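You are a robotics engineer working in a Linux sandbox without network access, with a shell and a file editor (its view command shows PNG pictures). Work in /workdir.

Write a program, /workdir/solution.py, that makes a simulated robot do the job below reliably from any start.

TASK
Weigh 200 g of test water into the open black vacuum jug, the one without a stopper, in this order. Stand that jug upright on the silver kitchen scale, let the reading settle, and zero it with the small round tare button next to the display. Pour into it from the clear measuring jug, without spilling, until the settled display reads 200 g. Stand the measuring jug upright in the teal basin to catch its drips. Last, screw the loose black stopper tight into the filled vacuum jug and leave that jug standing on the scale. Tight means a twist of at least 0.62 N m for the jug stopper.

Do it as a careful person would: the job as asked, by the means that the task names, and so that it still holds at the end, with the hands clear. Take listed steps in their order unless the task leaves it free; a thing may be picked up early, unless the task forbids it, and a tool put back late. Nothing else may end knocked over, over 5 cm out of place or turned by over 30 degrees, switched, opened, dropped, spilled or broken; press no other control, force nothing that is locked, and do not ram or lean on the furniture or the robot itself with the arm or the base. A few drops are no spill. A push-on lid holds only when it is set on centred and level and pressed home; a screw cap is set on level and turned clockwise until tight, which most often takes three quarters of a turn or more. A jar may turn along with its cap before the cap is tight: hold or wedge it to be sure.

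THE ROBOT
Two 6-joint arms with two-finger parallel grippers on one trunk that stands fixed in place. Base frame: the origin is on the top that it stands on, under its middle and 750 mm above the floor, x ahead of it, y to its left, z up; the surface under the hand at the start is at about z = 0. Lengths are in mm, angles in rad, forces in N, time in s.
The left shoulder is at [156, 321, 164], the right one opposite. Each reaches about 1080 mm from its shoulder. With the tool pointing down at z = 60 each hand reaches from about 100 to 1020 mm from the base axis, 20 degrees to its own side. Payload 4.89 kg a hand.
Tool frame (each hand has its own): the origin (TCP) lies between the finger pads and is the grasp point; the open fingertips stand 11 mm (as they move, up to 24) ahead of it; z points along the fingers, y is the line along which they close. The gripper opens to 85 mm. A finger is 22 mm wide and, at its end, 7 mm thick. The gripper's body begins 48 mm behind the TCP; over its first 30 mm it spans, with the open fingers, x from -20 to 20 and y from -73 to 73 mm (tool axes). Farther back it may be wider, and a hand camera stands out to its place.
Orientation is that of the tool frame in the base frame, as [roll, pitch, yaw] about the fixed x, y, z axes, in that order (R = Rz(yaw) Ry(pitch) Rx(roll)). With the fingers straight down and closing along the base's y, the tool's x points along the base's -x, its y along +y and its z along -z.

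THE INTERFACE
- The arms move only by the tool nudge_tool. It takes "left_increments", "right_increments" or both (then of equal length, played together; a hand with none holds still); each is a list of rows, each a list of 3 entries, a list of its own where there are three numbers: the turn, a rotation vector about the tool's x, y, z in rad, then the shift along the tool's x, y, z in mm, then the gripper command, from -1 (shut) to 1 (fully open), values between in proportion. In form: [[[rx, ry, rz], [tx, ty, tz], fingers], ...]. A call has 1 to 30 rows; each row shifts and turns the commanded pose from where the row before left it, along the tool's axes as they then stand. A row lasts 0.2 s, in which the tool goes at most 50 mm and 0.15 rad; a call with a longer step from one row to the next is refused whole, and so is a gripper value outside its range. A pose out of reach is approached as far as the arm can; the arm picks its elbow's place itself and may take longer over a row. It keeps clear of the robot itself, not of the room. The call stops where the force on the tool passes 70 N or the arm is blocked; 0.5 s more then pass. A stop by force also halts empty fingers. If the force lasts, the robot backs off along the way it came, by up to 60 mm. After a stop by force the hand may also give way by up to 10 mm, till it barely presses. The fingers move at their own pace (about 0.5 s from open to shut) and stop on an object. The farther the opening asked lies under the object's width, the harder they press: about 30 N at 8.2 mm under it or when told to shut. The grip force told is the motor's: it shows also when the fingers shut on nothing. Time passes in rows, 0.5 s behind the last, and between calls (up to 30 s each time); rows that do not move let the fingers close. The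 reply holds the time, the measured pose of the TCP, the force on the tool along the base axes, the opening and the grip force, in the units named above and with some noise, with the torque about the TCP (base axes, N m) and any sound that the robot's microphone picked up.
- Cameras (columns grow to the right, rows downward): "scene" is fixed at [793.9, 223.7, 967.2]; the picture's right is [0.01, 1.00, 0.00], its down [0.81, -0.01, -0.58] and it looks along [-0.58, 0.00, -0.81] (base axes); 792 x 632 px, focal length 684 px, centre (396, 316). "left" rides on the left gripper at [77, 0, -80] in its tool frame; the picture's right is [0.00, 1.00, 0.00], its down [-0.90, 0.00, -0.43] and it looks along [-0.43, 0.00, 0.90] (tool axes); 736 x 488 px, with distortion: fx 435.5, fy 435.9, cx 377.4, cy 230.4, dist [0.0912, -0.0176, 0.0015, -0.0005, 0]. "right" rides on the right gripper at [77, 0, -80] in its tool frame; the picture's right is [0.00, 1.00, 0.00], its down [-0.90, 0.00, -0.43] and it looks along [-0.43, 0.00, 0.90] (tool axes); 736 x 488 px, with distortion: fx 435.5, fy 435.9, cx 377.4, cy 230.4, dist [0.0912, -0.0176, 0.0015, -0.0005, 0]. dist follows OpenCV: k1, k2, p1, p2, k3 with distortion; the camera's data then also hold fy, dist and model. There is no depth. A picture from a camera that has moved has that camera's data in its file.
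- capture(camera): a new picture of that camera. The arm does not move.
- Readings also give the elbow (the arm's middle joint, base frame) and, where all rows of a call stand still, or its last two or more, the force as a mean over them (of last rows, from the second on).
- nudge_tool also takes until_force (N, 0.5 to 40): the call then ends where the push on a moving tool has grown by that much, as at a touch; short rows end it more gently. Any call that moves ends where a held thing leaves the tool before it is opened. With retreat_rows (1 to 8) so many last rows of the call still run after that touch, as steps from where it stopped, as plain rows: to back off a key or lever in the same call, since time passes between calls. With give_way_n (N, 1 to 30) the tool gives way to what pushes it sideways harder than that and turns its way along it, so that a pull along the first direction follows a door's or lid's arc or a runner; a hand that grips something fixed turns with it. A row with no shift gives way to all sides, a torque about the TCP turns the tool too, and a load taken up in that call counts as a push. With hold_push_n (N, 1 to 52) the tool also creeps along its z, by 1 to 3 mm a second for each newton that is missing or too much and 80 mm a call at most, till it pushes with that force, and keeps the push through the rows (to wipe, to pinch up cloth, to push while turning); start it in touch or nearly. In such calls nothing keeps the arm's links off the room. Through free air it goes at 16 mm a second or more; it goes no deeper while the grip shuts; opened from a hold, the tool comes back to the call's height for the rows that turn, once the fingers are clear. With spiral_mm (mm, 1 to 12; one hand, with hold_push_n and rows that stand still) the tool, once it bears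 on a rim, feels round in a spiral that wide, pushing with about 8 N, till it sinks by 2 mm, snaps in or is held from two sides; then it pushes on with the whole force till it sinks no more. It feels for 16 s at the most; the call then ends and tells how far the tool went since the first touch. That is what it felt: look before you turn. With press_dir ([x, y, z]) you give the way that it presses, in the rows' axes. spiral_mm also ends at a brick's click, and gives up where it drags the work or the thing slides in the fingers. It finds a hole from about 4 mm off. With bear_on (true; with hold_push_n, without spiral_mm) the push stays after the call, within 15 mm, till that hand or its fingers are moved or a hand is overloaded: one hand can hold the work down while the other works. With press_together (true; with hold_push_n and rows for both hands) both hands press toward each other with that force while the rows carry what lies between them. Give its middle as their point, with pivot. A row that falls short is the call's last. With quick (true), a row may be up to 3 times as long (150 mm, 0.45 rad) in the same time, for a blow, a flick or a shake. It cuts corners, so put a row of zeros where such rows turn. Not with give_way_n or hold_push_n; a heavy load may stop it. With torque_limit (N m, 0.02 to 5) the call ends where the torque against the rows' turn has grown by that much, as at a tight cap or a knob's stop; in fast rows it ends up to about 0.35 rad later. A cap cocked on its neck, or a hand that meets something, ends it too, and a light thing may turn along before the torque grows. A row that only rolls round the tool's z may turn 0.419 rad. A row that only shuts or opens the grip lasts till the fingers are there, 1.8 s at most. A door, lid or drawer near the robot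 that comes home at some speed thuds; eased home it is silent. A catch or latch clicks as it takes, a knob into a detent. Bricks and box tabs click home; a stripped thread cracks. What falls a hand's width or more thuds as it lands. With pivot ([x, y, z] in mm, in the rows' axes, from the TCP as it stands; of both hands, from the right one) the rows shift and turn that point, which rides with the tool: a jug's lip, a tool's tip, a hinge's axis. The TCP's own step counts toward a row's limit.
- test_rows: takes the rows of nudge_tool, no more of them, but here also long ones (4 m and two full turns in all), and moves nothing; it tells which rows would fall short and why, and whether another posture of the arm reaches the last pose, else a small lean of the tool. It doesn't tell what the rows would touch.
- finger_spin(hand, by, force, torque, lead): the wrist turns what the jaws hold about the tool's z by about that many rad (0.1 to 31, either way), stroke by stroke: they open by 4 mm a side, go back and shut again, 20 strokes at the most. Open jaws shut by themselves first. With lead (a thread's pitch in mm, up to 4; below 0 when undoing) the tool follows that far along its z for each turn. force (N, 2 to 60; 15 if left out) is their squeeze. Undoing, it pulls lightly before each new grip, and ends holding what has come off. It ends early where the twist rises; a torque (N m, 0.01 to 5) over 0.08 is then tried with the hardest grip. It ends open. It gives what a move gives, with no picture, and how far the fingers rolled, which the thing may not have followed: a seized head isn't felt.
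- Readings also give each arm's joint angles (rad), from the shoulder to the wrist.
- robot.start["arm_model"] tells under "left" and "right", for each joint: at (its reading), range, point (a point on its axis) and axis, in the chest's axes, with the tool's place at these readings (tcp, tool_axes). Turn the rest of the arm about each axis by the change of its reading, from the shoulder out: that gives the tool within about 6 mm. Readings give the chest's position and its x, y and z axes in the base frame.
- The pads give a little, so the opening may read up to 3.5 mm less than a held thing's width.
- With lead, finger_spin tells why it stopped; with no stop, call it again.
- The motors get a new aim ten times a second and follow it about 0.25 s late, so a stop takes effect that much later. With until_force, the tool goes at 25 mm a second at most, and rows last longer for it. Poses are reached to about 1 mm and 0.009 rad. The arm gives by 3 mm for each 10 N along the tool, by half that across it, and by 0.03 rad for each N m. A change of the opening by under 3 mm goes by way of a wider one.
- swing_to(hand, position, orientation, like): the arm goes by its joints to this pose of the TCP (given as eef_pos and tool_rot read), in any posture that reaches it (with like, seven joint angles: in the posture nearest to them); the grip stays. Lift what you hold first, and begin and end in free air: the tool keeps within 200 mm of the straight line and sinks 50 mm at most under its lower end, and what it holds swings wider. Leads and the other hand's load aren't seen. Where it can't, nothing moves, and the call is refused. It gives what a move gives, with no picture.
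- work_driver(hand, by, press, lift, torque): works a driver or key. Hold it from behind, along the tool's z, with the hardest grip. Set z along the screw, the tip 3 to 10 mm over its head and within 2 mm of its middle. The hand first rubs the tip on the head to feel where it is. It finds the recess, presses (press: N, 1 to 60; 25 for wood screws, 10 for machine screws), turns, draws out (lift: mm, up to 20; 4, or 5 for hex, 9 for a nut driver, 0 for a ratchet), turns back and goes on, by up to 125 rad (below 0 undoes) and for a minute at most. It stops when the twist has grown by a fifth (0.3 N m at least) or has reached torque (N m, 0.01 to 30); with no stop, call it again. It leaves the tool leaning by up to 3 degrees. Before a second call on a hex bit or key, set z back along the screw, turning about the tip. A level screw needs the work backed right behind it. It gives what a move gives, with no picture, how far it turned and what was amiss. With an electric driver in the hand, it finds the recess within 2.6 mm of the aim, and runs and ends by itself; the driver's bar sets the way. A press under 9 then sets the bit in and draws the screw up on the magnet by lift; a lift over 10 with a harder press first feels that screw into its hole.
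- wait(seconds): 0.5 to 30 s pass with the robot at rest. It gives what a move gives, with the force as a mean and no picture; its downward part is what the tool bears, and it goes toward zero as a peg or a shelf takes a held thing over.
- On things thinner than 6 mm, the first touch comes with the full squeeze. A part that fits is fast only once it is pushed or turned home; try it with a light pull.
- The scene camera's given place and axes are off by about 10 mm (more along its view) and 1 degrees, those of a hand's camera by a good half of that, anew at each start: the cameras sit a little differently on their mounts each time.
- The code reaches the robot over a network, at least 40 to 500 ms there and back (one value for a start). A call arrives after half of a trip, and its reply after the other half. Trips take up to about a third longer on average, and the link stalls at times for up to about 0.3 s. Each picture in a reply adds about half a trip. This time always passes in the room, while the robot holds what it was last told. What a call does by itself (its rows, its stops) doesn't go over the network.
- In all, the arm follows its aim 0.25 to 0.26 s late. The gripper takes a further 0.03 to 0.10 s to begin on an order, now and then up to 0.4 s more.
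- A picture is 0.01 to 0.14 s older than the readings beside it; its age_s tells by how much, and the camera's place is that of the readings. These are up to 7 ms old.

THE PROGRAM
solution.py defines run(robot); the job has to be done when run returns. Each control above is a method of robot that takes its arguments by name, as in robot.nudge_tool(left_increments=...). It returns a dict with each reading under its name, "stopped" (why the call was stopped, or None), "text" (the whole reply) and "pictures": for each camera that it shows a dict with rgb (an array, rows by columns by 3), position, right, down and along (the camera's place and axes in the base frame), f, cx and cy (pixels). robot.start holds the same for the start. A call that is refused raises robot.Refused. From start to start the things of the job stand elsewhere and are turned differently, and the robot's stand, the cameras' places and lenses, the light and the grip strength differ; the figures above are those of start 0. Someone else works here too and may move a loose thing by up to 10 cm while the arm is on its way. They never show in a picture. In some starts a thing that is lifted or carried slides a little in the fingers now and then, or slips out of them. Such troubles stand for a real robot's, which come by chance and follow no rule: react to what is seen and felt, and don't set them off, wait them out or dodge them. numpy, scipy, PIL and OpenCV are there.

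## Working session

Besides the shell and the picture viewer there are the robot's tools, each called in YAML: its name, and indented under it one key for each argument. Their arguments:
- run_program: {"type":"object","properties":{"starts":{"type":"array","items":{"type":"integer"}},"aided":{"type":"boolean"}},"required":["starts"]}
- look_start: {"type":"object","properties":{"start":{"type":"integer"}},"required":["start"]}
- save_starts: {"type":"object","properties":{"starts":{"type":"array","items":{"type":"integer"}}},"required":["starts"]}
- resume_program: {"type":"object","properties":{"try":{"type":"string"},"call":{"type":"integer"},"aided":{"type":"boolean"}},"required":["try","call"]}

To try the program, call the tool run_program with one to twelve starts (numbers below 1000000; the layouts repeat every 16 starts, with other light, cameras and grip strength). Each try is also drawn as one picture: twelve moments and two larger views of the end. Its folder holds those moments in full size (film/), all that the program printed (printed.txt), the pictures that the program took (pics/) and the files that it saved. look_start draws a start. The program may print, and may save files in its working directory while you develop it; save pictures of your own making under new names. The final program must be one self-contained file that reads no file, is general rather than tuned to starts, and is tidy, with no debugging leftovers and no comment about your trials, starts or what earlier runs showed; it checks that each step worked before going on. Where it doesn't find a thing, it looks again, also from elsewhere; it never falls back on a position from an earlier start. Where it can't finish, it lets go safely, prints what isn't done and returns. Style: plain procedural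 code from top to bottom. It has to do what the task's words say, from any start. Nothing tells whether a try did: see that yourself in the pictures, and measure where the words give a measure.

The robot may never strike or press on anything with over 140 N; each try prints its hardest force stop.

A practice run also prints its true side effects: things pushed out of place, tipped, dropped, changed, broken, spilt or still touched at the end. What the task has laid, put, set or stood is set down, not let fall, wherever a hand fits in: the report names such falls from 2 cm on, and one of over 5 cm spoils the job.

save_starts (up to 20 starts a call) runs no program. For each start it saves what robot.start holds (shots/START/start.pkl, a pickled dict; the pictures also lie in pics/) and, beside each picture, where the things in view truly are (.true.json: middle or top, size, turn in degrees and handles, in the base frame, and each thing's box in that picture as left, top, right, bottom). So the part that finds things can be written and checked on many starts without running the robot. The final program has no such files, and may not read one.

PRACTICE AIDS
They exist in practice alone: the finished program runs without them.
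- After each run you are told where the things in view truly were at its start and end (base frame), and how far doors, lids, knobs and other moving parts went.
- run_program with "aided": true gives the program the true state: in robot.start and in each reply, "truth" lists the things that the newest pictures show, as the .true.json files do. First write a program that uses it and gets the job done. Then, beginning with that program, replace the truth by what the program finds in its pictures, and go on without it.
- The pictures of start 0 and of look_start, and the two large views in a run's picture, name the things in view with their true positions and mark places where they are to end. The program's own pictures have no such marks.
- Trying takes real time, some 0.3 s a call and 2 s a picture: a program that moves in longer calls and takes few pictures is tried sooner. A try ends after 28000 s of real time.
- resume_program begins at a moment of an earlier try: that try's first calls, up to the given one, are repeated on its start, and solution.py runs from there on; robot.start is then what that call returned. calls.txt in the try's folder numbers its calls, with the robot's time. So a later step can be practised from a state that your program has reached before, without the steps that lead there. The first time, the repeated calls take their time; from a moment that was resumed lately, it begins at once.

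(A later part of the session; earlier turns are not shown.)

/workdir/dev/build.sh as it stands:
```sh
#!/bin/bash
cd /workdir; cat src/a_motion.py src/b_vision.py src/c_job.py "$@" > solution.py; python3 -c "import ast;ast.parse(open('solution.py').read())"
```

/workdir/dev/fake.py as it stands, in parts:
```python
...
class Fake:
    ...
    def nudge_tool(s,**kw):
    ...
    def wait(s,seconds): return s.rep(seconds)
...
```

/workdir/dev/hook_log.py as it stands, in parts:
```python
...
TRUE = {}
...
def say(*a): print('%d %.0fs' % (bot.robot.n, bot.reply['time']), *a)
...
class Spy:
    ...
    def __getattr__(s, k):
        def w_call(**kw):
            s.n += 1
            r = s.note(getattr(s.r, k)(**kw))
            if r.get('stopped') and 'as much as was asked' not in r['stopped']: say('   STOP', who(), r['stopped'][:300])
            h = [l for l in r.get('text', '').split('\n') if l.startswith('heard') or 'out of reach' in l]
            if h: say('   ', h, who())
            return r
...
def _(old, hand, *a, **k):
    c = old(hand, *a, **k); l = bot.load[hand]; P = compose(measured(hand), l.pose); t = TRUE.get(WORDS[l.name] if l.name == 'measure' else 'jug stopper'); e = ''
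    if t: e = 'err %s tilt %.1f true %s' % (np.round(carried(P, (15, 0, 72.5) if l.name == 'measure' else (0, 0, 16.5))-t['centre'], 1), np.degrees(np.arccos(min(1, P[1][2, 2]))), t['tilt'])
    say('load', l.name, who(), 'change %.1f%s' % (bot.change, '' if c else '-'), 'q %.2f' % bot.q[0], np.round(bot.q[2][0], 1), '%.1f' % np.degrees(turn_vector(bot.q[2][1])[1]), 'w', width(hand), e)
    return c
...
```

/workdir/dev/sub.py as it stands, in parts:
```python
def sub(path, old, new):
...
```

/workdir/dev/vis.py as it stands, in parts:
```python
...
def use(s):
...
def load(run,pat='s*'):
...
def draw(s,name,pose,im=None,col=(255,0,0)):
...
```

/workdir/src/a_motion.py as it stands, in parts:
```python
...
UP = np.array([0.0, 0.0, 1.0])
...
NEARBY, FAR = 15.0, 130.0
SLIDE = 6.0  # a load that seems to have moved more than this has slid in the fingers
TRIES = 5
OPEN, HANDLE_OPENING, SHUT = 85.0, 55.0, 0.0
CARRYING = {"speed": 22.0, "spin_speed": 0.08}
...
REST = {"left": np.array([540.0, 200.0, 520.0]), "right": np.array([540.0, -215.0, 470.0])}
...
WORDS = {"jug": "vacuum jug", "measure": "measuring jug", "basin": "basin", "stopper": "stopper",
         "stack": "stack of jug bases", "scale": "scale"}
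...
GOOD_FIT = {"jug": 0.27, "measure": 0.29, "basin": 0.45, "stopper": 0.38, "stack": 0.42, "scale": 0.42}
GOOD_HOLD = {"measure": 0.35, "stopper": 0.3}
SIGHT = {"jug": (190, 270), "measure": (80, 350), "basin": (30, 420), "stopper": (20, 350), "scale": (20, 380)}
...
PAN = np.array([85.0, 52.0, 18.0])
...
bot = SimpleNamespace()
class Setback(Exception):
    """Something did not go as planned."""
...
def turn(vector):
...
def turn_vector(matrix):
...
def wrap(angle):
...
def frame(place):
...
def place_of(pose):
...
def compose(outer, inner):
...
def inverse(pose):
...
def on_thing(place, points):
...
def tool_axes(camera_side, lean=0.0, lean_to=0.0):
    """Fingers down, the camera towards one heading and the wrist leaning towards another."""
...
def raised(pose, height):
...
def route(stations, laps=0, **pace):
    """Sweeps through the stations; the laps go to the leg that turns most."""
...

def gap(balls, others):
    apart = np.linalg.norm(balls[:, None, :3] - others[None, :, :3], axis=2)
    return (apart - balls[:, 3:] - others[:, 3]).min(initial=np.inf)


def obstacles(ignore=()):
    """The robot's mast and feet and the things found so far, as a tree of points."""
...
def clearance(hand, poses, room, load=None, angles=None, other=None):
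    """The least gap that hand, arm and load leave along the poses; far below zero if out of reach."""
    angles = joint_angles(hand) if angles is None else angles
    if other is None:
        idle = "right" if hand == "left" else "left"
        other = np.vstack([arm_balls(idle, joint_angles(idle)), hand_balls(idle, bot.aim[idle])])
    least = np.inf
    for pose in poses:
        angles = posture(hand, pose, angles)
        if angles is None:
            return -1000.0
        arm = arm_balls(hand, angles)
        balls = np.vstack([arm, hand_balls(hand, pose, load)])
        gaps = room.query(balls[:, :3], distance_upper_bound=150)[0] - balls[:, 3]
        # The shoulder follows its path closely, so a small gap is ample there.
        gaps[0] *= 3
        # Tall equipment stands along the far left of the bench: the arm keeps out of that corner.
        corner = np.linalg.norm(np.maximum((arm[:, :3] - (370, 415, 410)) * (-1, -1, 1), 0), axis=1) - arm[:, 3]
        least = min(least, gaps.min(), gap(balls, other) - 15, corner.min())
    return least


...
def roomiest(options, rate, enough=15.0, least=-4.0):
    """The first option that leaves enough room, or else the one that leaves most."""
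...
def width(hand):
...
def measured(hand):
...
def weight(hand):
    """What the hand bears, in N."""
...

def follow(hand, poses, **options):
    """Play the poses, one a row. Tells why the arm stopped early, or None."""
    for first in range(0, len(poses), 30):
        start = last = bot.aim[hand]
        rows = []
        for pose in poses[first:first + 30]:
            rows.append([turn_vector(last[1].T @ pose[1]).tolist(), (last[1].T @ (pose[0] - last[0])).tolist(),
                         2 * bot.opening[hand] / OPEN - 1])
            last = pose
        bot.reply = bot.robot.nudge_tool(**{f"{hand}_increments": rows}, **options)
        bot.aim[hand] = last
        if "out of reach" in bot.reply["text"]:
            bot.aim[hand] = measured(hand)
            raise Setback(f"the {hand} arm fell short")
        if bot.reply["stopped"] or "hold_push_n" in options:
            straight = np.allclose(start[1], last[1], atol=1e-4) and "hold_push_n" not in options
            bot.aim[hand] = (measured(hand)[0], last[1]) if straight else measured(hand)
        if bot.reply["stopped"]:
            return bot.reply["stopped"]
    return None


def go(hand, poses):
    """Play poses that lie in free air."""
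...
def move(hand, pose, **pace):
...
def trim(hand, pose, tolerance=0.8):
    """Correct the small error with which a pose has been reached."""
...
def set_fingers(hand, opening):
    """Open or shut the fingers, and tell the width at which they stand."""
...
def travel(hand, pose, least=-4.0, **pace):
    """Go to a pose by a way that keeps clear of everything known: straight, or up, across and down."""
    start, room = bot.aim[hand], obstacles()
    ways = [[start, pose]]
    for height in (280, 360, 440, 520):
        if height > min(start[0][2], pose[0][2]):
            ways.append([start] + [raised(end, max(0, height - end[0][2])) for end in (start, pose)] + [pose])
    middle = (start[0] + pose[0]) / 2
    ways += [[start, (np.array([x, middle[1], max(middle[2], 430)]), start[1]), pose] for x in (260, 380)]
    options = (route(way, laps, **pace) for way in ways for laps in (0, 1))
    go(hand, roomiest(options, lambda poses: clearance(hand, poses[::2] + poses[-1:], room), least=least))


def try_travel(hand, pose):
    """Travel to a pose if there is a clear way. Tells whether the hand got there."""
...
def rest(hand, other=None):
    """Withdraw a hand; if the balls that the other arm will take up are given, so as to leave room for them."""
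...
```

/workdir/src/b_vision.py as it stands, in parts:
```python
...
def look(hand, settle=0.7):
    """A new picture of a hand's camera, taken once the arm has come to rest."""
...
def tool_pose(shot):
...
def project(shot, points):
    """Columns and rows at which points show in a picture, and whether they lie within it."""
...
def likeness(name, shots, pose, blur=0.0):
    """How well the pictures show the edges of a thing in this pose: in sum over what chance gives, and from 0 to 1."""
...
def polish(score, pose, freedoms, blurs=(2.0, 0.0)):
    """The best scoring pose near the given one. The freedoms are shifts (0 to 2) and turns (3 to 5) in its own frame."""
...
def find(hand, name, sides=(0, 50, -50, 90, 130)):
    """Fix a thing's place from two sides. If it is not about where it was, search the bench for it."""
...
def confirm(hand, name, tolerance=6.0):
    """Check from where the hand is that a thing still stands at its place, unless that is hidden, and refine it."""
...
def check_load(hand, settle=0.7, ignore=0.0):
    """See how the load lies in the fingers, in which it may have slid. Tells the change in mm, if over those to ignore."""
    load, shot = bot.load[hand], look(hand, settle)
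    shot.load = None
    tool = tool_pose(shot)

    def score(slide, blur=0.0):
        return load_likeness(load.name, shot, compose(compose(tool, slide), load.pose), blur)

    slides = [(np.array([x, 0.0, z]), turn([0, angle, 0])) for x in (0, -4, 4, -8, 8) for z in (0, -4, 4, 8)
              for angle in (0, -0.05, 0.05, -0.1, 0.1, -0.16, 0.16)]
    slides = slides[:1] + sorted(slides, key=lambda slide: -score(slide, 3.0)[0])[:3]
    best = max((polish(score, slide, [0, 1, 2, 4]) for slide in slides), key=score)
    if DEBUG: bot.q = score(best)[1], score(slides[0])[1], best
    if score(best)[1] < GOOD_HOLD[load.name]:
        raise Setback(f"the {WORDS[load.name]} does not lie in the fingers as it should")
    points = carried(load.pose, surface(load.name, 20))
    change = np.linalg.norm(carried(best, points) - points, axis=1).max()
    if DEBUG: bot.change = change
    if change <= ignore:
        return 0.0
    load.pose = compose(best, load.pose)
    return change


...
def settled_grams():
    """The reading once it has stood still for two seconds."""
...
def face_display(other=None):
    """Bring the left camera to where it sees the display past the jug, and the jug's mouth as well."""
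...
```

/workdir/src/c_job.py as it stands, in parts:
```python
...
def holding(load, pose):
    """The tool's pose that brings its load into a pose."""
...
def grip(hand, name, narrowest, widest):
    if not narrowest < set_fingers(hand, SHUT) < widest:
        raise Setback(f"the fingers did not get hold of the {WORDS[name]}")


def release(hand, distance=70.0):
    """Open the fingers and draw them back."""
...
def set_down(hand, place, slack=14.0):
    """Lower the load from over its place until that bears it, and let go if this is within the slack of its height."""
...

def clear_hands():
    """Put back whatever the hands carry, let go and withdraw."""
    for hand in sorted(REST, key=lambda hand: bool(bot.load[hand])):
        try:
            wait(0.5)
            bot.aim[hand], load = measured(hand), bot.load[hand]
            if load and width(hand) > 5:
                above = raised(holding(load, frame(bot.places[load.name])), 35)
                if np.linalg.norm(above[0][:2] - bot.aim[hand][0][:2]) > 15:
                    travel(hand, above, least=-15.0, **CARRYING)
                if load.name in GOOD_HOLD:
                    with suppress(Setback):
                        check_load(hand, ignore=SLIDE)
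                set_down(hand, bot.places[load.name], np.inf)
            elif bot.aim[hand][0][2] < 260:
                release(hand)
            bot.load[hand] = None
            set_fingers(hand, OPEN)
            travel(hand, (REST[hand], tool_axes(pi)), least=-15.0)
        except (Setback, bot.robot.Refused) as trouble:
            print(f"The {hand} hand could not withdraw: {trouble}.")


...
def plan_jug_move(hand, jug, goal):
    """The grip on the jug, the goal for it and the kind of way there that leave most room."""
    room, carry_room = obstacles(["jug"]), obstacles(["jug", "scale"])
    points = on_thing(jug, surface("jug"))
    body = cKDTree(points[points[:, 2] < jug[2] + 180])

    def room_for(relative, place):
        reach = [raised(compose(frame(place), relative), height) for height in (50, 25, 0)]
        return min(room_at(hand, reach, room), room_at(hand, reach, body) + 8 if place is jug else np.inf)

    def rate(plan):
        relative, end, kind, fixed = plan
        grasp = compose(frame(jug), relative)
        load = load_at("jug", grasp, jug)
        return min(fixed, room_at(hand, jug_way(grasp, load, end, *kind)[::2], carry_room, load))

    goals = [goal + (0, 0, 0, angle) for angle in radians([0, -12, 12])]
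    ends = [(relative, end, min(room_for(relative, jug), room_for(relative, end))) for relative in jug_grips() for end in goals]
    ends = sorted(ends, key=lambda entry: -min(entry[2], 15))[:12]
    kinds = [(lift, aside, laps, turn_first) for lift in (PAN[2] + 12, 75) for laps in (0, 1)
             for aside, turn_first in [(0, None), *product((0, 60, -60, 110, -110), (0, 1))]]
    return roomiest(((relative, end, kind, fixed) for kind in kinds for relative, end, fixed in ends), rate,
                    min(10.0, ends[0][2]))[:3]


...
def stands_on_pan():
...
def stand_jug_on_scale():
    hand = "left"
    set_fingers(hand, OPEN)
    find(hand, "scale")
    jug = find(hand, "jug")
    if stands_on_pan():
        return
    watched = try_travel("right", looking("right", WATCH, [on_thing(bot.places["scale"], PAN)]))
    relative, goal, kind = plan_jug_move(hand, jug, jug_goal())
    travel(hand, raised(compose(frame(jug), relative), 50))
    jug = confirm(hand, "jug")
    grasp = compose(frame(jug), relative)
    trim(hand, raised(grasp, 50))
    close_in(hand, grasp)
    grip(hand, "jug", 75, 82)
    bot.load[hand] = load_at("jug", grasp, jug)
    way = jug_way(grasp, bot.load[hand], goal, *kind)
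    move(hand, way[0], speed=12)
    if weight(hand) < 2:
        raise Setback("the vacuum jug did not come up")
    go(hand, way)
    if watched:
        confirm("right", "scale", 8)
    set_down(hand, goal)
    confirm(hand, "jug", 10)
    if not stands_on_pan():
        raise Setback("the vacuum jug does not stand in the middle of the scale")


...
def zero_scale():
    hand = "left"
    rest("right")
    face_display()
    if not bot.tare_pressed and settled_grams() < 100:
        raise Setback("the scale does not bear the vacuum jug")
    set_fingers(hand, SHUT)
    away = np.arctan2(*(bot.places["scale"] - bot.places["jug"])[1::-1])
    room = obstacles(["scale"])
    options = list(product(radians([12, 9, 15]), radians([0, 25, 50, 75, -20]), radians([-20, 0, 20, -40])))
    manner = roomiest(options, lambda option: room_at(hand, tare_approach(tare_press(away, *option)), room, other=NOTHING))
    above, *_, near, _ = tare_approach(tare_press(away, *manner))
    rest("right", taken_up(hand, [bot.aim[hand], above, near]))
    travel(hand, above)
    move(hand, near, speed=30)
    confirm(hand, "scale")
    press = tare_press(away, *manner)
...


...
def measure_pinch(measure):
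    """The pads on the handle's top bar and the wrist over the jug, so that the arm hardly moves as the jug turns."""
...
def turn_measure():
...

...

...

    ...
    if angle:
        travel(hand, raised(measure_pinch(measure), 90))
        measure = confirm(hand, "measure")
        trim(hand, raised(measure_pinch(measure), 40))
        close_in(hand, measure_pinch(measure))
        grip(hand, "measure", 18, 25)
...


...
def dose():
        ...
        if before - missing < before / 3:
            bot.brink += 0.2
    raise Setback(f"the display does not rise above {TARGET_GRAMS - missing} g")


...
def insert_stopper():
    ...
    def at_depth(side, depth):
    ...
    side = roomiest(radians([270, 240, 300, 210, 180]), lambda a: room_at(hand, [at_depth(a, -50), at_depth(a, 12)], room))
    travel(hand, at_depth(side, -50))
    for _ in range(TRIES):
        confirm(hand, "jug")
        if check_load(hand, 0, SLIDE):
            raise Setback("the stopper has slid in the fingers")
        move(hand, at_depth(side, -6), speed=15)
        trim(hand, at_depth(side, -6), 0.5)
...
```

```bash
cd /workdir; cat > dev/t_slide.py <<'EOF'
exec(open('/workdir/dev/vis.py').read())
import glob,re
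ims=[]
for f in sorted(glob.glob('/workdir/runs/01[78]*/s*_r_confirm_scale.pkl')):
    run=f.split('/')[-2]; n=int(f.split('/')[-1][1:4]); s=load(run,f.split('/')[-1][:4]+'*')[0]; use(s)
    t=s.truth['vacuum jug']
    L=[x for x in load(run,'s*_l_confirm_jug*') if int(x.file.split('/')[-1][1:4])<n][-1]; use(L); P=tool_pose(L)
    print(run,n,t.get('tilt'),t.get('foot_top_z'),'grasp from',P[0]-L.places['jug'][:3],'z axis',P[1][:,2],'side %.0f'%np.degrees(wrap(place_of(P)[3]-L.places['jug'][3])), 'w',L.width)
EOF
python3 dev/t_slide.py; grep -h "shut left grip<stand\|weight left" runs/01[78]*/log.txt; cat runs/018_start35/printed.txt | head -30
```

```text
017_start16 95 0 [27.0, 228.0] grasp from [  1.34   0.55 250.67] z axis [ 0.21  0.01 -0.98] side -178 w 85.6
017_start17 60 0 [30.0, 231.0] grasp from [  0.83  -2.76 250.59] z axis [-0.02  0.2  -0.98] side 179 w 85.0
017_start19 61 0 [30.0, 231.0] grasp from [ -0.97  -1.94 249.83] z axis [ 0.  0. -1.] side 178 w 85.3
017_start21 130 0 [30.0, 231.0] grasp from [ -1.08   1.72 250.65] z axis [-0.  0. -1.] side -178 w 85.3
017_start24 61 1 [26.0, 229.0] grasp from [  0.71   1.64 250.65] z axis [-0.  0. -1.] side -179 w 85.3
017_start28 66 1 [24.0, 228.0] grasp from [ -0.12  -4.14 250.12] z axis [ 0.3  -0.17 -0.94] side 178 w 85.1
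017_start28 116 0 [26.0, 227.0] grasp from [ -0.86  -4.06 250.89] z axis [ 0.3  -0.16 -0.94] side 178 w 85.1
017_start28 168 1 [25.0, 229.0] grasp from [  0.66  -2.56 250.74] z axis [ 0.3  -0.16 -0.94] side 179 w 85.2
017_start28 216 0 [26.0, 226.0] grasp from [ -1.77  -5.27 252.73] z axis [ 0.3  -0.16 -0.94] side 178 w 85.2
017_start30 59 0 [29.0, 230.0] grasp from [  0.73   2.48 250.63] z axis [-0.  0. -1.] side -179 w 85.2
017_start31 60 2 [64.0, 273.0] grasp from [  2.67   1.41 250.5 ] z axis [ 0.26 -0.22 -0.94] side -147 w 85.3
018_start32 63 1 [26.0, 228.0] grasp from [  1.58   0.07 249.23] z axis [ 0.21  0.01 -0.98] side -179 w 85.1
018_start35 59 1 [20.0, 223.0] grasp from [ -0.7    3.39 249.59] z axis [-0. -0. -1.] side 178 w 85.1
018_start44 65 9 [18.0, 243.0] grasp from [ -4.92  -1.11 249.72] z axis [ 0.3  -0.16 -0.94] side 179 w 85.2
018_start44 319 0 [30.0, 231.0] grasp from [ -0.89   0.89 250.51] z axis [-0.01 -0.   -1.  ] side -179 w 85.2
018_start46 65 1 [29.0, 232.0] grasp from [ -0.04  -1.02 251.07] z axis [-0. -0. -1.] side -179 w 85.3
53 123s shut left grip<stand_jug_on_scale 78.1 [-1.6 -1.6  2.9]
90 189s shut left grip<stand_jug_on_scale 77.9 [-3.   0.8  2.5]
92 193s weight left 4.52
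55 133s shut left grip<stand_jug_on_scale 78.1 [-0.5 -3.4  3.3]
57 137s weight left 4.6
56 141s shut left grip<stand_jug_on_scale 78.0 [-0.4  0.6  1. ]
58 145s weight left 4.59
54 161s shut left grip<stand_jug_on_scale 78.0 [-0.9  1.8  5. ]
56 166s weight left 4.4
91 259s shut left grip<stand_jug_on_scale 78.1 [ 0.  -2.1  2.5]
93 264s weight left 4.42
125 348s shut left grip<stand_jug_on_scale 78.2 [-2.1 -1.8  3.5]
127 353s weight left 4.69
56 138s shut left grip<stand_jug_on_scale 77.9 [2.  0.  4.1]
58 142s weight left 4.58
60 151s shut left grip<stand_jug_on_scale 78.1 [-1.7  2.1  2.6]
62 155s weight left 4.54
110 276s shut left grip<stand_jug_on_scale 77.8 [-2.   1.6  2.9]
112 280s weight left 4.53
162 405s shut left grip<stand_jug_on_scale 78.1 [-1.8 -0.6  2.4]
164 409s weight left 4.59
210 530s shut left grip<stand_jug_on_scale 78.4 [-1.8  2.1  6.1]
212 534s weight left 4.56
54 124s shut left grip<stand_jug_on_scale 77.7 [-2.2 -0.2  2.2]
56 127s weight left 4.49
54 144s shut left grip<stand_jug_on_scale 77.7 [-3.3  0.7  5.9]
56 148s weight left 4.53
58 154s shut left grip<stand_jug_on_scale 78.0 [-0.3 -1.4  2.1]
60 158s weight left 4.41
54 148s shut left grip<stand_jug_on_scale 77.7 [0.8 0.7 0.4]
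56 152s weight left 4.59
59 154s shut left grip<stand_jug_on_scale 77.9 [0.4 2.6 2.2]
61 158s weight left 4.58
314 563s shut left grip<stand_jug_on_scale 77.9 [0.9 2.9 2.6]
316 566s weight left 4.8
60 165s shut left grip<stand_jug_on_scale 77.8 [-0.7 -0.2 -0.4]
62 170s weight left 4.34
```

```bash
cd /workdir; cat > dev/t_slide.py <<'EOF'
exec(open('/workdir/dev/vis.py').read())
import glob,re
ims=[]
for f in sorted(glob.glob('/workdir/runs/01[78]*/s*_r_confirm_scale.pkl')):
    run=f.split('/')[-2]; n=int(f.split('/')[-1][1:4]); s=load(run,f.split('/')[-1][:4]+'*')[0]; use(s)
    t=s.truth['vacuum jug']
    L=[x for x in load(run,'s*_l_confirm_jug*') if int(x.file.split('/')[-1][1:4])<n][-1]; use(L); P=tool_pose(L)
    side=wrap(place_of(P)[3]-L.places['jug'][3]); side=radians(round(np.degrees(side)/35-180/35)*35+180) if side>0 else radians(round(np.degrees(side)/35+180/35)*35-180)
    use(s); goal=np.r_[on_thing(s.believed['scale'],PAN+(5,3,12 if '31' not in run else 57)),0]
    tcp=(goal[:3]+200.5*UP, tool_axes(side)); lp=compose(inverse(tcp),frame(goal))
    def score(slide,blur=0.0): return likeness('jug',[s],compose(compose(tcp,slide),lp),blur)
    out=[]
    for fr in ([2,4],[0,2,4],[0,1,2,4]):
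        slides=[(np.array([0,0,z*1.0]),turn([0,a,0])) for z in (0,4,8,12) for a in radians([0,-3,3,-6,6,-9,9,-12,12])]
        slides=slides[:1]+sorted(slides,key=lambda sl:-score(sl,3.0)[0])[:3]
        best=max((polish(score,sl,fr) for sl in slides),key=score)
        out.append('%s %.1f q%.2f'%(np.round(best[0],0),np.degrees(turn_vector(best[1])[1]),score(best)[1]))
        if fr==[2,4]: b=best
    print(run[4:],n,t.get('tilt'),t.get('foot_top_z'),' | '.join(out))
    if len(ims)<6 and ('018' in run or '31' in run):
        im=draw(s,'jug',compose(compose(tcp,b),lp)); c,r,_=project(s,goal[None,:3]+100*UP); c,r=int(c[0]),int(r[0])
        ims.append(cv2.resize(im[max(0,r-130):r+130,c-130:c+130],(520,520)))
cv2.imwrite('/workdir/dev/a.png',np.vstack([np.hstack(ims[:3]),np.hstack(ims[3:6])])[...,::-1])
EOF
python3 dev/t_slide.py
```

```text
start16 95 0 [27.0, 228.0] [0. 0. 1.] 0.2 q0.42 | [-3.  0. -1.] 2.0 q0.43 | [1. 5. 3.] 1.9 q0.43
start17 60 0 [30.0, 231.0] [ 0.  0. -0.] -0.9 q0.39 | [-2.  0. -1.] 0.4 q0.41 | [-1.  3.  1.] 0.5 q0.41
start19 61 0 [30.0, 231.0] [ 0.  0. -1.] 0.4 q0.37 | [-2.  0. -2.] 1.6 q0.38 | [ 1.  3. -0.] 1.2 q0.38
start21 130 0 [30.0, 231.0] [-0.  0. -2.] 0.5 q0.39 | [-2.  0. -2.] 1.3 q0.39 | [ 0.  2. -0.] 1.3 q0.39
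start24 61 1 [26.0, 229.0] [ 0.  0. -0.] 0.7 q0.36 | [-2.  0. -1.] 1.6 q0.37 | [7. 9. 8.] 1.4 q0.38
start28 66 1 [24.0, 228.0] [0. 0. 2.] 1.0 q0.33 | [-2.  0.  2.] 1.8 q0.34 | [2. 4. 5.] 1.7 q0.34
start28 116 0 [26.0, 227.0] [0. 0. 3.] 0.1 q0.35 | [-3.  0.  0.] 1.5 q0.36 | [-4. -2. -1.] 1.4 q0.36
start28 168 1 [25.0, 229.0] [-0.  0.  1.] -2.5 q0.32 | [-4.  0.  1.] -0.7 q0.34 | [-4.  0.  1.] -0.6 q0.34
start28 216 0 [26.0, 226.0] [0. 0. 4.] -0.2 q0.34 | [-0.  0.  4.] -0.0 q0.34 | [-2. -1.  3.] 0.1 q0.34
start30 59 0 [29.0, 230.0] [ 0.  0. -3.] -0.0 q0.42 | [ 1.  0. -2.] -0.2 q0.42 | [ 3.  1. -1.] -0.4 q0.42
start31 60 2 [64.0, 273.0] [0. 0. 6.] 0.2 q0.33 | [1. 0. 6.] -0.3 q0.34 | [ 1. -3.  4.] -0.5 q0.34
start32 63 1 [26.0, 228.0] [0. 0. 1.] 1.3 q0.44 | [-0.  0.  1.] 1.4 q0.44 | [-1. -2. -0.] 1.3 q0.44
start35 59 1 [20.0, 223.0] [ 0.  0. 10.] -0.0 q0.37 | [-2.  0.  8.] 0.9 q0.39 | [ 2.  4. 11.] 1.0 q0.39
start44 65 9 [18.0, 243.0] [1. 0. 1.] -9.5 q0.31 | [-2.  0.  8.] -9.7 q0.30 | [ 4. 14. 15.] -6.4 q0.30
start44 319 0 [30.0, 231.0] [ 0.  0. -4.] -0.9 q0.33 | [-4.  0. -5.] 1.1 q0.36 | [-0.  5. -2.] 1.3 q0.36
start46 65 1 [29.0, 232.0] [-0.  0.  0.] -1.7 q0.37 | [-4.  0. -2.] -0.3 q0.40 | [-2.  2. -0.] 0.8 q0.39
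```

```bash
cd /workdir; cat dev/sub.py; cat dev/fake.py; cat dev/fakeall.sh; grep -n "test_rows" -r dev/exp*.py | head; sed -n 1,20p runs/016_start30/printed.txt | cut -c1-400
```

```text
def sub(path, old, new):
    s=open(path).read(); assert s.count(old)==1,(s.count(old),old); open(path,'w').write(s.replace(old,new))
A,B,C='/workdir/src/a_motion.py','/workdir/src/b_vision.py','/workdir/src/c_job.py'
# offline kinematic stand-in: perfect motion and perception, no physics; checks planning on all layouts
import sys, pickle, json, os, time, io, numpy as np
from scipy.spatial.transform import Rotation as Rot
def load(s):
    os.makedirs(f'/tmp/fake_start{s}',exist_ok=True); os.chdir(f'/tmp/fake_start{s}')
    G={}; out=sys.stdout
    src=''.join(open('/workdir/'+f).read() for f in('src/a_motion.py','src/b_vision.py','src/c_job.py','dev/hook_log.py'))
    exec(compile(src,'sol','exec'),G); G['TRIMLOG']=False
    return G,out
class Fake:
    Refused=RuntimeError
    def __init__(s,G,k):
        s.G=G; d=pickle.load(open(f'/workdir/shots/{k}/start.pkl','rb')); s.start=d; s.r=dict(d); s.r['pictures']={}; s.r['stopped']=None
        T={}
        for c in ['scene','left','right']:
            for t in json.load(open(f'/workdir/shots/{k}/pics/000_{c}.true.json'))['things']: T[t['name']]=t
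        b=np.array(T['kitchen scale tare button']['centre'])+[67,52,0]
        T['jug stopper']=dict(name='jug stopper',centre=b+[10,-160,0],foot_top_z=[0,33])
        T['jug base']=dict(name='jug base',centre=b+[0,-300,0])
        s.T=T; d['truth']=list(T.values()); s.pose={h:(np.array(d[h+'_eef_pos']),Rot.from_euler('xyz',d[h+'_tool_rot']).as_matrix()) for h in('left','right')}
        s.turned=0; s.g=0; s.tight={}
    def rep(s,t=0,stop=None):
        s.r['time']+=t+.25
        for h,(p,R) in s.pose.items():
            s.r[h+'_eef_pos']=p.tolist(); s.r[h+'_tool_rot']=Rot.from_matrix(R).as_euler('xyz').tolist(); s.r[h+'_mean force']=[0,0,-5]
        s.r["truth"]=[]; return dict(s.r,stopped=stop,text="")
    def nudge_tool(s,**kw):
        G=s.G; bot=G['bot']; n=0; st=[]; f=sys._getframe(1)
        while f: st.append(f.f_code.co_name); f=f.f_back
        for h in s.pose:
            for rv,t,g in kw.get(h+'_increments',[]):
                assert np.linalg.norm(t)<=50 and np.linalg.norm(rv)<=0.15,(rv,t); n+=1
                p,R=s.pose[h]; p=p+R@t; R=R@Rot.from_rotvec(rv).as_matrix(); w=42.5*(g+1)
                if w==0: w=s.r[h+'_width'] if 'set_fingers' not in st else 0 if 'zero_scale' in st else 78 if 'stand_jug_on_scale' in st else 71 if 'take_stopper' in st or h=='left' else 21.6
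                s.r[h+'_width']=w; L=bot.load[h]
                if 'until_force' in kw and L:
                    floor={'jug':18,'measure':4,'stopper':207}[L.name] if 'clear_hands' not in st else 0
                    if G['compose']((p,R),L.pose)[0][2]<floor-.5: return s.rep(n*.2+.5,'as much as was asked')
                if 'torque_limit' in kw:
                    s.turned+=rv[2]; p=p-[0,0,rv[2]*.64]
                    if s.turned>6.5: return s.rep(n*.2+.5,'torque grew as much as was asked')
                s.pose[h]=(p,R)
                q=G['posture'](h,(p,R),s.r[h+'_joint angles'],False)
                if q is None or G['posture'](h,(p,R),q) is None: print('UNREACH',h,p,q,st[3:7])
                if q is not None: s.r[h+'_joint angles']=q.tolist(); s.audit(h,q,st)
        return s.rep(n*.2+.5)
    def swing_to(s,hand,position,orientation,like):
        s.pose[hand]=(np.array(position),Rot.from_euler('xyz',orientation).as_matrix()); s.r[hand+'_joint angles']=like; s.audit(hand,np.array(like),['survey']); print('SWING',np.round(position)); return s.rep(2)
    def audit(s,h,q,st):
        G=s.G; bot=G['bot']; B=G['arm_balls'](h,q); L=[l.name for l in bot.load.values() if l]
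        step=[x for x in st if x in [f.__name__ for _,f in G['STEPS']]+['clear_hands']][0]
        for n in ('jug','stack','measure'):
            if n in L: continue
            P=G['on_thing'](bot.places.get(n,G['true_place'](n)),G['surface'](n,20))
            d=(np.linalg.norm(B[:,None,:3]-P[None],axis=2).min(1)-B[:,3]); k=(step,h[0],n)
            if d.min()<12 and d.min()<s.tight.get(k,(99,))[0]: s.tight[k]=(round(d.min()),int(d.argmin()))
        d=np.hypot(B[:,0],B[:,1])-B[:,3]-14; k=(step,h[0],'mast')
        if d.min()<12 and d.min()<s.tight.get(k,(99,))[0]: s.tight[k]=(round(d.min()),int(d.argmin()))
    def wait(s,seconds): return s.rep(seconds)
def stub(G,F,moves={}):
    bot=G['bot']
    def locate(name,shots,reach=None):
        if name not in bot.places: bot.places[name]=G['true_place'](name)+moves.get(name,0)
        if reach==G['FAR'] and len(shots)<2 and 'find' in G['who'](1): print('ONE VIEW',name)
        return True
    def grams():
        if not bot.tare_pressed: return 464
        F.g=max(F.g,int((bot.brink-55)*19)); return F.g
    from types import SimpleNamespace as NS
    G.update(locate=locate,look=lambda h,s=.7:(s and G['wait'](s),NS(hand=h))[1],calibrate=lambda h,s:None,check_load=lambda h,s=0,ignore=0:0,edge_marks=lambda s,l,*a:(0,999),grams_shown=grams)
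if __name__=='__main__':
    for k in map(int,sys.argv[1:]):
        G,out=load(k); t=time.time(); F=Fake(G,k); stub(G,F)
        G['run'](F); sys.stdout=out
        import re
        L=[re.sub(r'^\d+ \d+s +','',l.strip()) if ' end' not in l else l.strip() for l in open('log.txt') if not re.search(r's (shut|touch|weight|turn)',l)]
        print('==',k,'%.0fs'%(time.time()-t),' | '.join(L).replace('room ','').replace('travel<try_travel','tt'),'TIGHT',F.tight,flush=True)
cd /workdir; (python3 dev/fake.py 0 1 2 3 4 5 6 7 > /tmp/f1.txt 2>&1 &  python3 dev/fake.py 8 9 10 11 12 13 14 15 > /tmp/f2.txt 2>&1; wait); cat /tmp/f1.txt /tmp/f2.txt | cut -c1-620
dev/exp9.py:20:            t = _time.time(); r = bot.robot.test_rows(**{hand + "_increments": rows_for(hand, poses)})
```

```bash
cd /workdir; cp -r src dev/src_old_4; cat > /tmp/e1.py <<'EOF'
exec(open('/workdir/dev/sub.py').read())
# ---- rows / test_rows guard
sub(A,'''def follow(hand, poses, **options):
    """Play the poses, one a row. Tells why the arm stopped early, or None."""
    for first in range(0, len(poses), 30):
        start = last = bot.aim[hand]
        rows = []
        for pose in poses[first:first + 30]:
            rows.append([turn_vector(last[1].T @ pose[1]).tolist(), (last[1].T @ (pose[0] - last[0])).tolist(),
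                         2 * bot.opening[hand] / OPEN - 1])
            last = pose
        bot.reply = bot.robot.nudge_tool(**{f"{hand}_increments": rows}, **options)
        bot.aim[hand] = last
''','''def increments(hand, poses):
    """The rows that take a hand on through the poses, as the argument of a call."""
    rows = [[turn_vector(step[1]).tolist(), step[0].tolist(), 2 * bot.opening[hand] / OPEN - 1]
            for step in (compose(inverse(a), b) for a, b in zip([bot.aim[hand], *poses], poses))]
    return {f"{hand}_increments": rows}


def in_reach(hand, poses):
    """Whether the robot, which keeps a distance of its own between the arms, would play the poses to their end."""
    some = poses[::-(len(poses) // 30 + 1)][::-1]
    return "fall short" not in bot.robot.test_rows(**increments(hand, some))["text"]


def follow(hand, poses, **options):
    """Play the poses, one a row. Tells why the arm stopped early, or None."""
    for first in range(0, len(poses), 30):
        start, part = bot.aim[hand], poses[first:first + 30]
        bot.reply = bot.robot.nudge_tool(**increments(hand, part), **options)
        last = bot.aim[hand] = part[-1]
''')
sub(A,'''    options = (route(way, laps, **pace) for way in ways for laps in (0, 1))
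    go(hand, roomiest(options, lambda poses: clearance(hand, poses[::2] + poses[-1:], room), least=least))
''','''
    def rate(poses):
        free = clearance(hand, poses[::2] + poses[-1:], room)
        return free if free < least or in_reach(hand, poses) else -1000.0

    go(hand, roomiest((route(way, laps, **pace) for way in ways for laps in (0, 1)), rate, least=least))
''')
sub(A,'''def gap(balls, others):
    apart = np.linalg.norm(balls[:, None, :3] - others[None, :, :3], axis=2)
    return (apart - balls[:, 3:] - others[:, 3]).min(initial=np.inf)
''','''def gap(balls, others):
    """The gap between the two arms, less the distance that the robot keeps, which is wider at the big links."""
    apart = np.linalg.norm(balls[:, None, :3] - others[None, :, :3], axis=2)
    kept = np.where(np.maximum(balls[:, 3:], others[:, 3]) > 60, 25, 15)
    return (apart - balls[:, 3:] - others[:, 3] - kept).min(initial=np.inf)
''')
sub(A,'gap(balls, other) - 15,','gap(balls, other),')
sub(A,'GOOD_HOLD = {"measure": 0.35, "stopper": 0.3}','GOOD_HOLD = {"jug": 0.25, "measure": 0.35, "stopper": 0.3}')
# ---- check_load
sub(B,'''    """See how the load lies in the fingers, in which it may have slid. Tells the change in mm, if over those to ignore."""
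    load, shot = bot.load[hand], look(hand, settle)
    shot.load = None
    tool = tool_pose(shot)
''','''    """See how a load lies in the fingers, in which it may have slid. Tells the change in mm, if over those to ignore.

    The right camera judges the left hand's load too, but from afar only its height and tilt.
    """
    load, shot = bot.load[hand], look("right", settle)
    shot.load = None
    tool, freedoms, shifts = (tool_pose(shot), [0, 1, 2, 4], (0, -4, 4, -8, 8)) if hand == "right" else (measured(hand), [2, 4], (0,))
''')
sub(B,'for x in (0, -4, 4, -8, 8) for z in (0, -4, 4, 8)','for x in shifts for z in (0, -4, 4, 8, 12)')
sub(B,'polish(score, slide, [0, 1, 2, 4])','polish(score, slide, freedoms)')
# ---- clear_hands
sub(C,'''def clear_hands():
    """Put back whatever the hands carry, let go and withdraw."""
    for hand in sorted(REST, key=lambda hand: bool(bot.load[hand])):
        try:
            wait(0.5)
            bot.aim[hand], load = measured(hand), bot.load[hand]
            if load and width(hand) > 5:
                above = raised(holding(load, frame(bot.places[load.name])), 35)
                if np.linalg.norm(above[0][:2] - bot.aim[hand][0][:2]) > 15:
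                    travel(hand, above, least=-15.0, **CARRYING)
                if load.name in GOOD_HOLD:
                    with suppress(Setback):
                        check_load(hand, ignore=SLIDE)
                set_down(hand, bot.places[load.name], np.inf)
            elif bot.aim[hand][0][2] < 260:
                release(hand)
            bot.load[hand] = None
            set_fingers(hand, OPEN)
            travel(hand, (REST[hand], tool_axes(pi)), least=-15.0)
        except (Setback, bot.robot.Refused) as trouble:
            print(f"The {hand} hand could not withdraw: {trouble}.")
''','''def clear_hand(hand):
    """Put back whatever the hand carries, let go and withdraw."""
    wait(0.5)
    bot.aim[hand], load = measured(hand), bot.load[hand]
    if load and width(hand) > 5:
        above = raised(holding(load, frame(bot.places[load.name])), 35)
        if np.linalg.norm(above[0][:2] - bot.aim[hand][0][:2]) > 15:
            travel(hand, above, least=-15.0, **CARRYING)
        if hand == "right":
            with suppress(Setback):
                check_load(hand, ignore=SLIDE)
        set_down(hand, bot.places[load.name], np.inf)
    elif bot.aim[hand][0][2] < 260:
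        release(hand)
    bot.load[hand] = None
    set_fingers(hand, OPEN)
    travel(hand, (REST[hand], tool_axes(pi)), least=-15.0)


def clear_hands():
    """Clear the empty hand first. A hand that is hemmed in tries again after the other."""
    waiting = sorted(REST, key=lambda hand: bool(bot.load[hand]))
    for hand in waiting * 2:
        if hand in waiting:
            with suppress(Setback, bot.robot.Refused):
                clear_hand(hand)
                waiting.remove(hand)
    for hand in waiting:
        print(f"The {hand} hand could not withdraw.")
''')
# ---- jug
sub(C,'for lift in (PAN[2] + 12, 75)','for lift in (PAN[2] + 22, 75)')
sub(C,'''    jug = find(hand, "jug")
    if stands_on_pan():
        return
''','''    jug = find(hand, "jug")
''')
sub(C,'''    if weight(hand) < 2:
        raise Setback("the vacuum jug did not come up")
    go(hand, way)
    if watched:
        confirm("right", "scale", 8)
    set_down(hand, goal)
    confirm(hand, "jug", 10)
    if not stands_on_pan():
        raise Setback("the vacuum jug does not stand in the middle of the scale")
''','''    grams = weight(hand) / 0.00981
    if grams < 200:
        raise Setback("the vacuum jug did not come up")
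    go(hand, way)
    if watched:
        confirm("right", "scale", 8)
        with suppress(Setback):
            for _ in range(2):
                if not check_load(hand, ignore=10):
                    break
                move(hand, raised(holding(bot.load[hand], frame(goal)), 20), speed=8, spin_speed=0.03)
    set_down(hand, goal)
    confirm(hand, "jug", NEARBY)
    if not stands_on_pan():
        raise Setback("the vacuum jug does not stand in the middle of the scale")
    rest("right")
    face_display()
    if not bot.tare_pressed and abs(settled_grams() - grams) > 60:
        raise Setback("the scale does not bear the whole weight of the vacuum jug")
''')
sub(C,'''    rest("right")
    face_display()
    if not bot.tare_pressed and settled_grams() < 100:
        raise Setback("the scale does not bear the vacuum jug")
    set_fingers(hand, SHUT)
''','''    set_fingers(hand, SHUT)
''')
# ---- turn_measure view
sub(C,'''        travel(hand, raised(measure_pinch(measure), 90))
        measure = confirm(hand, "measure")
        trim(hand, raised(measure_pinch(measure), 40))
''','''        if try_travel(hand, (on_thing(measure, (30, 0, 310)), tool_axes(measure[3] + pi))):
            measure = confirm(hand, "measure")
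        travel(hand, raised(measure_pinch(measure), 90))
        trim(hand, raised(measure_pinch(measure), 40))
''')
sub(C,'            bot.brink += 0.2\n','            bot.brink += 0.25\n')
# ---- stopper
sub(C,'''        if check_load(hand, 0, SLIDE):
            raise Setback("the stopper has slid in the fingers")
''','')
sub(C,'''    travel(hand, at_depth(side, -50))
    for _ in range(TRIES):
''','''    travel(hand, at_depth(side, -50))
    for _ in range(2):
''')
s=open('/workdir/dev/fake.py').read()
s=s.replace("    def wait(s,seconds)","    def test_rows(s,**kw):\n        assert all(len(v)<=30 for v in kw.values()); return dict(text='ok')\n    def wait(s,seconds)")
s=s.replace("if not bot.tare_pressed: return 464","if not bot.tare_pressed: return 500")
open('/workdir/dev/fake.py','w').write(s)
sub('/workdir/dev/hook_log.py',"t = TRUE.get(WORDS[l.name] if l.name == 'measure' else 'jug stopper')","t = TRUE.get(WORDS[l.name] if l.name != 'stopper' else 'jug stopper')")
sub('/workdir/dev/hook_log.py',"(15, 0, 72.5) if l.name == 'measure' else (0, 0, 16.5))","{'measure': (15, 0, 72.5), 'jug': (19, 0, 100), 'stopper': (0, 0, 16.5)}[l.name])")
sub('/workdir/dev/hook_log.py',"if l.startswith('heard') or 'out of reach' in l]","if l.startswith('heard') or 'out of reach' in l or 'fall short' in l]")
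EOF
python3 /tmp/e1.py; bash dev/fakeall.sh
```

```text
== 0 7s zero_scale 41 21 | The display reads 204 g. | The job is done. | 259 457s end TIGHT {}
== 1 9s tt<find 12 -59 | tt<find 12 -92 | zero_scale 57 18 | The display reads 204 g. | rest<insert_stopper 5 23 | tt<find 14 -9 | tt<find 14 -17 | tt<find 14 11 | The job is done. | 263 452s end TIGHT {('stand_jug_on_scale', 'l', 'jug'): (9, 0)}
== 2 8s zero_scale 60 14 | The display reads 204 g. | The job is done. | 275 482s end TIGHT {('zero_scale', 'l', 'jug'): (10, 20), ('pour', 'r', 'stack'): (10, 0)}
== 3 14s tt<stand_jug_on_scale 8 12 | travel<rest<stand_jug_on_scale 8 11 | zero_scale 60 7 | The display reads 204 g. | The job is done. | 286 507s end TIGHT {('survey', 'l', 'jug'): (12, 0), ('stand_jug_on_scale', 'r', 'stack'): (6, 0), ('zero_scale', 'l', 'jug'): (7, 20), ('pour', 'r', 'stack'): (9, 0)}
== 4 10s zero_scale 41 16 | The display reads 204 g. | rest<insert_stopper 5 21 | The job is done. | 262 471s end TIGHT {('survey', 'l', 'jug'): (6, 0), ('zero_scale', 'l', 'jug'): (11, 20)}
== 5 9s tt<find 12 -38 | tt<find 12 -76 | zero_scale 59 18 | The display reads 204 g. | The job is done. | 263 482s end TIGHT {('stand_jug_on_scale', 'l', 'jug'): (9, 0)}
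== 6 13s plan_jug_move<stand_jug_on_scale 25 10 | zero_scale 60 14 | The display reads 204 g. | The job is done. | 261 470s end TIGHT {}
== 7 10s plan_jug_move<stand_jug_on_scale 61 20 | zero_scale 60 14 | The display reads 204 g. | The job is done. | 275 485s end TIGHT {('zero_scale', 'l', 'jug'): (11, 20)}
== 8 8s SWING [ 63. 796. 569.] | SWING [-83. 545. 662.] | SWING [ -9. 270. 683.] | SWING [243. 126. 633.] | SWING [540. 200. 520.] | zero_scale 60 10 | The display reads 204 g. | The job is done. | 291 504s end TIGHT {('zero_scale', 'l', 'jug'): (4, 20)}
== 9 7s zero_scale 41 21 | The display reads 204 g. | The job is done. | 261 467s end TIGHT {}
== 10 7s zero_scale 44 18 | The display reads 204 g. | The job is done. | 256 454s end TIGHT {}
== 11 15s tt<find 12 -13 | tt<find 12 -81 | travel<stand_jug_on_scale 14 10 | travel<rest<stand_jug_on_scale 8 15 | zero_scale 60 7 | The display reads 204 g. | The job is done. | 290 505s end TIGHT {('stand_jug_on_scale', 'r', 'stack'): (7, 0), ('stand_jug_on_scale', 'l', 'jug'): (5, 0), ('zero_scale', 'l', 'jug'): (7, 20), ('pour', 'r', 'stack'): (9, 0)}
== 12 18s plan_jug_move<stand_jug_on_scale 73 19 | zero_scale 57 18 | The display reads 204 g. | rest<insert_stopper 5 28 | tt<find 14 -3 | tt<find 14 -12 | tt<find 14 14 | The job is done. | 267 471s end TIGHT {}
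== 13 15s tt<find 12 13 | zero_scale 60 12 | travel<pour 14 15 | The display reads 204 g. | The job is done. | 295 513s end TIGHT {('survey', 'r', 'stack'): (11, 0), ('zero_scale', 'l', 'jug'): (4, 20), ('pour', 'r', 'stack'): (8, 0)}
== 14 11s tt<find 12 1 | zero_scale 60 12 | rest<zero_scale 5 12 | travel<zero_scale 14 12 | travel<face_display<zero_scale 14 14 | The display reads 204 g. | The job is done. | 276 492s end TIGHT {('zero_scale', 'l', 'jug'): (4, 20), ('pour', 'r', 'stack'): (9, 0)}
== 15 27s plan_jug_move<stand_jug_on_scale 289 23 | zero_scale 60 14 | The display reads 204 g. | rest<insert_stopper 5 17 | tt<find 14 2 | tt<find 14 -11 | tt<find 10 1 | tt<find 14 3 | tt<find 14 9 | travel<take_stopper<insert_stopper 14 13 | The job is done. | 270 485s end TIGHT {('stand_jug_on_scale', 'l', 'jug'): (6, 0), ('insert_stopper', 'r', 'mast'): (10, 24)}
```

```bash
cd /workdir; cat > dev/exp10.py <<'EOF'

# experiment: stopper tilted in the fingers, no pouring
STEPS = [STEPS[k] for k in (0, 1, 5, 6)]
TRIES = 2
_old_take = take_stopper
_n = [0]
def take_stopper():
    _old_take(); _n[0] += 1
    a = (5 if bot.places['scale'][1] > 60 else -9) if _n[0] == 1 else 0
    say('FAKE SLIDE', a); l = bot.load['right']; l.pose = compose((np.zeros(3), turn([0, radians(a), 0])), l.pose)
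_old_rel = release
def release(hand, d=70.0):
    _old_rel(hand, d); bot.robot.capture(camera='scene'); say('released', hand, {k: TRUE['jug stopper'].get(k) for k in ('centre', 'tilt', 'foot_top_z')}, TRUE['vacuum jug']['centre'])
EOF
dev/build.sh dev/hook_log.py dev/exp10.py; python3 -c "
import json
for k in range(16):
    T={t['name']:t for t in json.load(open(f'/workdir/shots/{k}/pics/000_scene.true.json'))['things']}
    print(k, T.get('kitchen scale tare button',{}).get('centre'))
"
```

```text
0 [173.0, 125.0, 19.0]
1 [109.0, 148.0, 19.0]
2 [173.0, -32.0, 19.0]
3 [107.0, -2.0, 19.0]
4 [116.0, 148.0, 19.0]
5 [173.0, 17.0, 19.0]
6 [173.0, 41.0, 19.0]
7 [173.0, -25.0, 19.0]
8 [133.0, -2.0, 19.0]
9 [173.0, 110.0, 19.0]
10 [173.0, 80.0, 19.0]
11 [109.0, -2.0, 19.0]
12 [99.0, 148.0, 19.0]
13 [124.0, -52.0, 19.0]
14 [145.0, -102.0, 19.0]
15 [78.0, 148.0, 19.0]
```

run_program:
  starts: [36,38]
  aided: true

```text
start 36: the program ran to its end; ended at 589 s after 296 calls; force stops 0; side effects: none; picture: runs/019_start36/film.png
truly, at the start (base frame, mm): vacuum jug middle [307.0, 449.0, 100.0], turned -20.0 degrees; kitchen scale pan top [201.0, 200.0, 18.0], turned -90.0 degrees; kitchen scale tare button middle [116.0, 148.0, 19.0], slid to -0.0 (shut 0.0, open 2.0); measuring jug middle [362.0, -134.0, 73.0], turned -105.0 degrees; basin top [403.0, 180.0, 4.0], turned -90.0 degrees; tester head middle [537.0, 730.0, 394.0], slid to 0.0 (shut 0.0, open 107.0)
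truly, at the end (base frame, mm): vacuum jug middle [221.0, 209.0, 118.0], turned 177.0 degrees; kitchen scale tare button middle [116.0, 148.0, 19.0], slid to -0.0 (shut 0.0, open 2.0); measuring jug middle [362.0, -134.0, 73.0], turned -105.0 degrees; basin top [403.0, 180.0, 4.0], turned -90.0 degrees; jug stopper middle [203.0, 210.0, 219.0], turned -28.0 degrees; red main switch middle [579.0, -252.0, 81.0], turned to 90.0 degrees (shut 0.0, open 90.0); green start button middle [579.0, -308.0, 75.0], slid to -0.0 (shut 0.0, open 4.0); red stop button middle [579.0, -352.0, 75.0], slid to -0.0 (shut 0.0, open 4.0); kitchen scale middle [183.0, 200.0, 9.0], turned -90.0 degrees; belt speed dial middle [579.0, -408.0, 81.0], turned to 0.0 degrees (shut 0.0, open 90.0)
truly, parts that move: kitchen scale tare button slides from 0 (shut) to 2 (open) mm: -0 at the start, -0 to -0 on the way, -0 at the end; tester head slides from 0 (shut) to 107 (open) mm: 0 at the start, 0 to 0 on the way, 0 at the end; red main switch turns from 0 (shut) to 90 (open) degrees: 90 at the start, 90 to 90 on the way, 90 at the end; green start button slides from 0 (shut) to 4 (open) mm: -0 at the start, -0 to -0 on the way, -0 at the end; red stop button slides from 0 (shut) to 4 (open) mm: -0 at the start, -0 to -0 on the way, -0 at the end; belt speed dial turns from 0 (shut) to 90 (open) degrees: 0 at the start, 0 to 0 on the way, 0 at the end; pressure screw turns from 0 (shut) to 180 (open) degrees: -0 at the start, -0 to -0 on the way, -0 at the end; spray bottle trigger turns from 0 (shut) to 20 (open) degrees: -0 at the start, -0 to -0 on the way, -0 at the end

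start 38: the program ran to its end; ended at 467 s after 255 calls; force stops 0; side effects: none; picture: runs/019_start38/film.png
truly, at the start (base frame, mm): vacuum jug middle [372.0, 323.0, 100.0], turned 24.0 degrees; kitchen scale pan top [258.0, 93.0, 18.0], turned -90.0 degrees; kitchen scale tare button middle [173.0, 41.0, 19.0], slid to -0.0 (shut 0.0, open 2.0); measuring jug middle [412.0, -194.0, 73.0], turned -97.0 degrees; basin top [460.0, 73.0, 4.0], turned -90.0 degrees; tester head middle [537.0, 580.0, 394.0], slid to 0.0 (shut 0.0, open 107.0); limit switch plunger middle [600.0, 525.0, 265.0], slid to -0.0 (shut 0.0, open 8.0); red main switch middle [579.0, -402.0, 81.0], turned to 90.0 degrees (shut 0.0, open 90.0); green start button middle [579.0, -458.0, 75.0], slid to -0.0 (shut 0.0, open 4.0); rubber stamp middle [600.0, -247.0, 39.0], turned -90.0 degrees; red stop button middle [579.0, -502.0, 75.0], slid to -0.0 (shut 0.0, open 4.0); jug base middle [240.0, -207.0, 90.0], turned 78.0 degrees
truly, at the end (base frame, mm): vacuum jug middle [282.0, 95.0, 118.0], turned 179.0 degrees; kitchen scale tare button middle [173.0, 41.0, 19.0], slid to -0.0 (shut 0.0, open 2.0); measuring jug middle [412.0, -194.0, 73.0], turned -97.0 degrees; basin top [460.0, 73.0, 4.0], turned -90.0 degrees; tester head middle [537.0, 580.0, 394.0], slid to 0.0 (shut 0.0, open 107.0); red main switch middle [579.0, -402.0, 81.0], turned to 90.0 degrees (shut 0.0, open 90.0); rubber stamp middle [600.0, -247.0, 39.0], turned -90.0 degrees
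truly, parts that move: kitchen scale tare button slides from 0 (shut) to 2 (open) mm: -0 at the start, -0 to -0 on the way, -0 at the end; tester head slides from 0 (shut) to 107 (open) mm: 0 at the start, 0 to 0 on the way, 0 at the end; limit switch plunger slides from 0 (shut) to 8 (open) mm: -0 at the start, -0 to -0 on the way, -0 at the end; red main switch turns from 0 (shut) to 90 (open) degrees: 90 at the start, 90 to 90 on the way, 90 at the end; green start button slides from 0 (shut) to 4 (open) mm: -0 at the start, -0 to -0 on the way, -0 at the end; red stop button slides from 0 (shut) to 4 (open) mm: -0 at the start, -0 to -0 on the way, -0 at the end; pressure screw turns from 0 (shut) to 180 (open) degrees: -0 at the start, -0 to -0 on the way, -0 at the end
```

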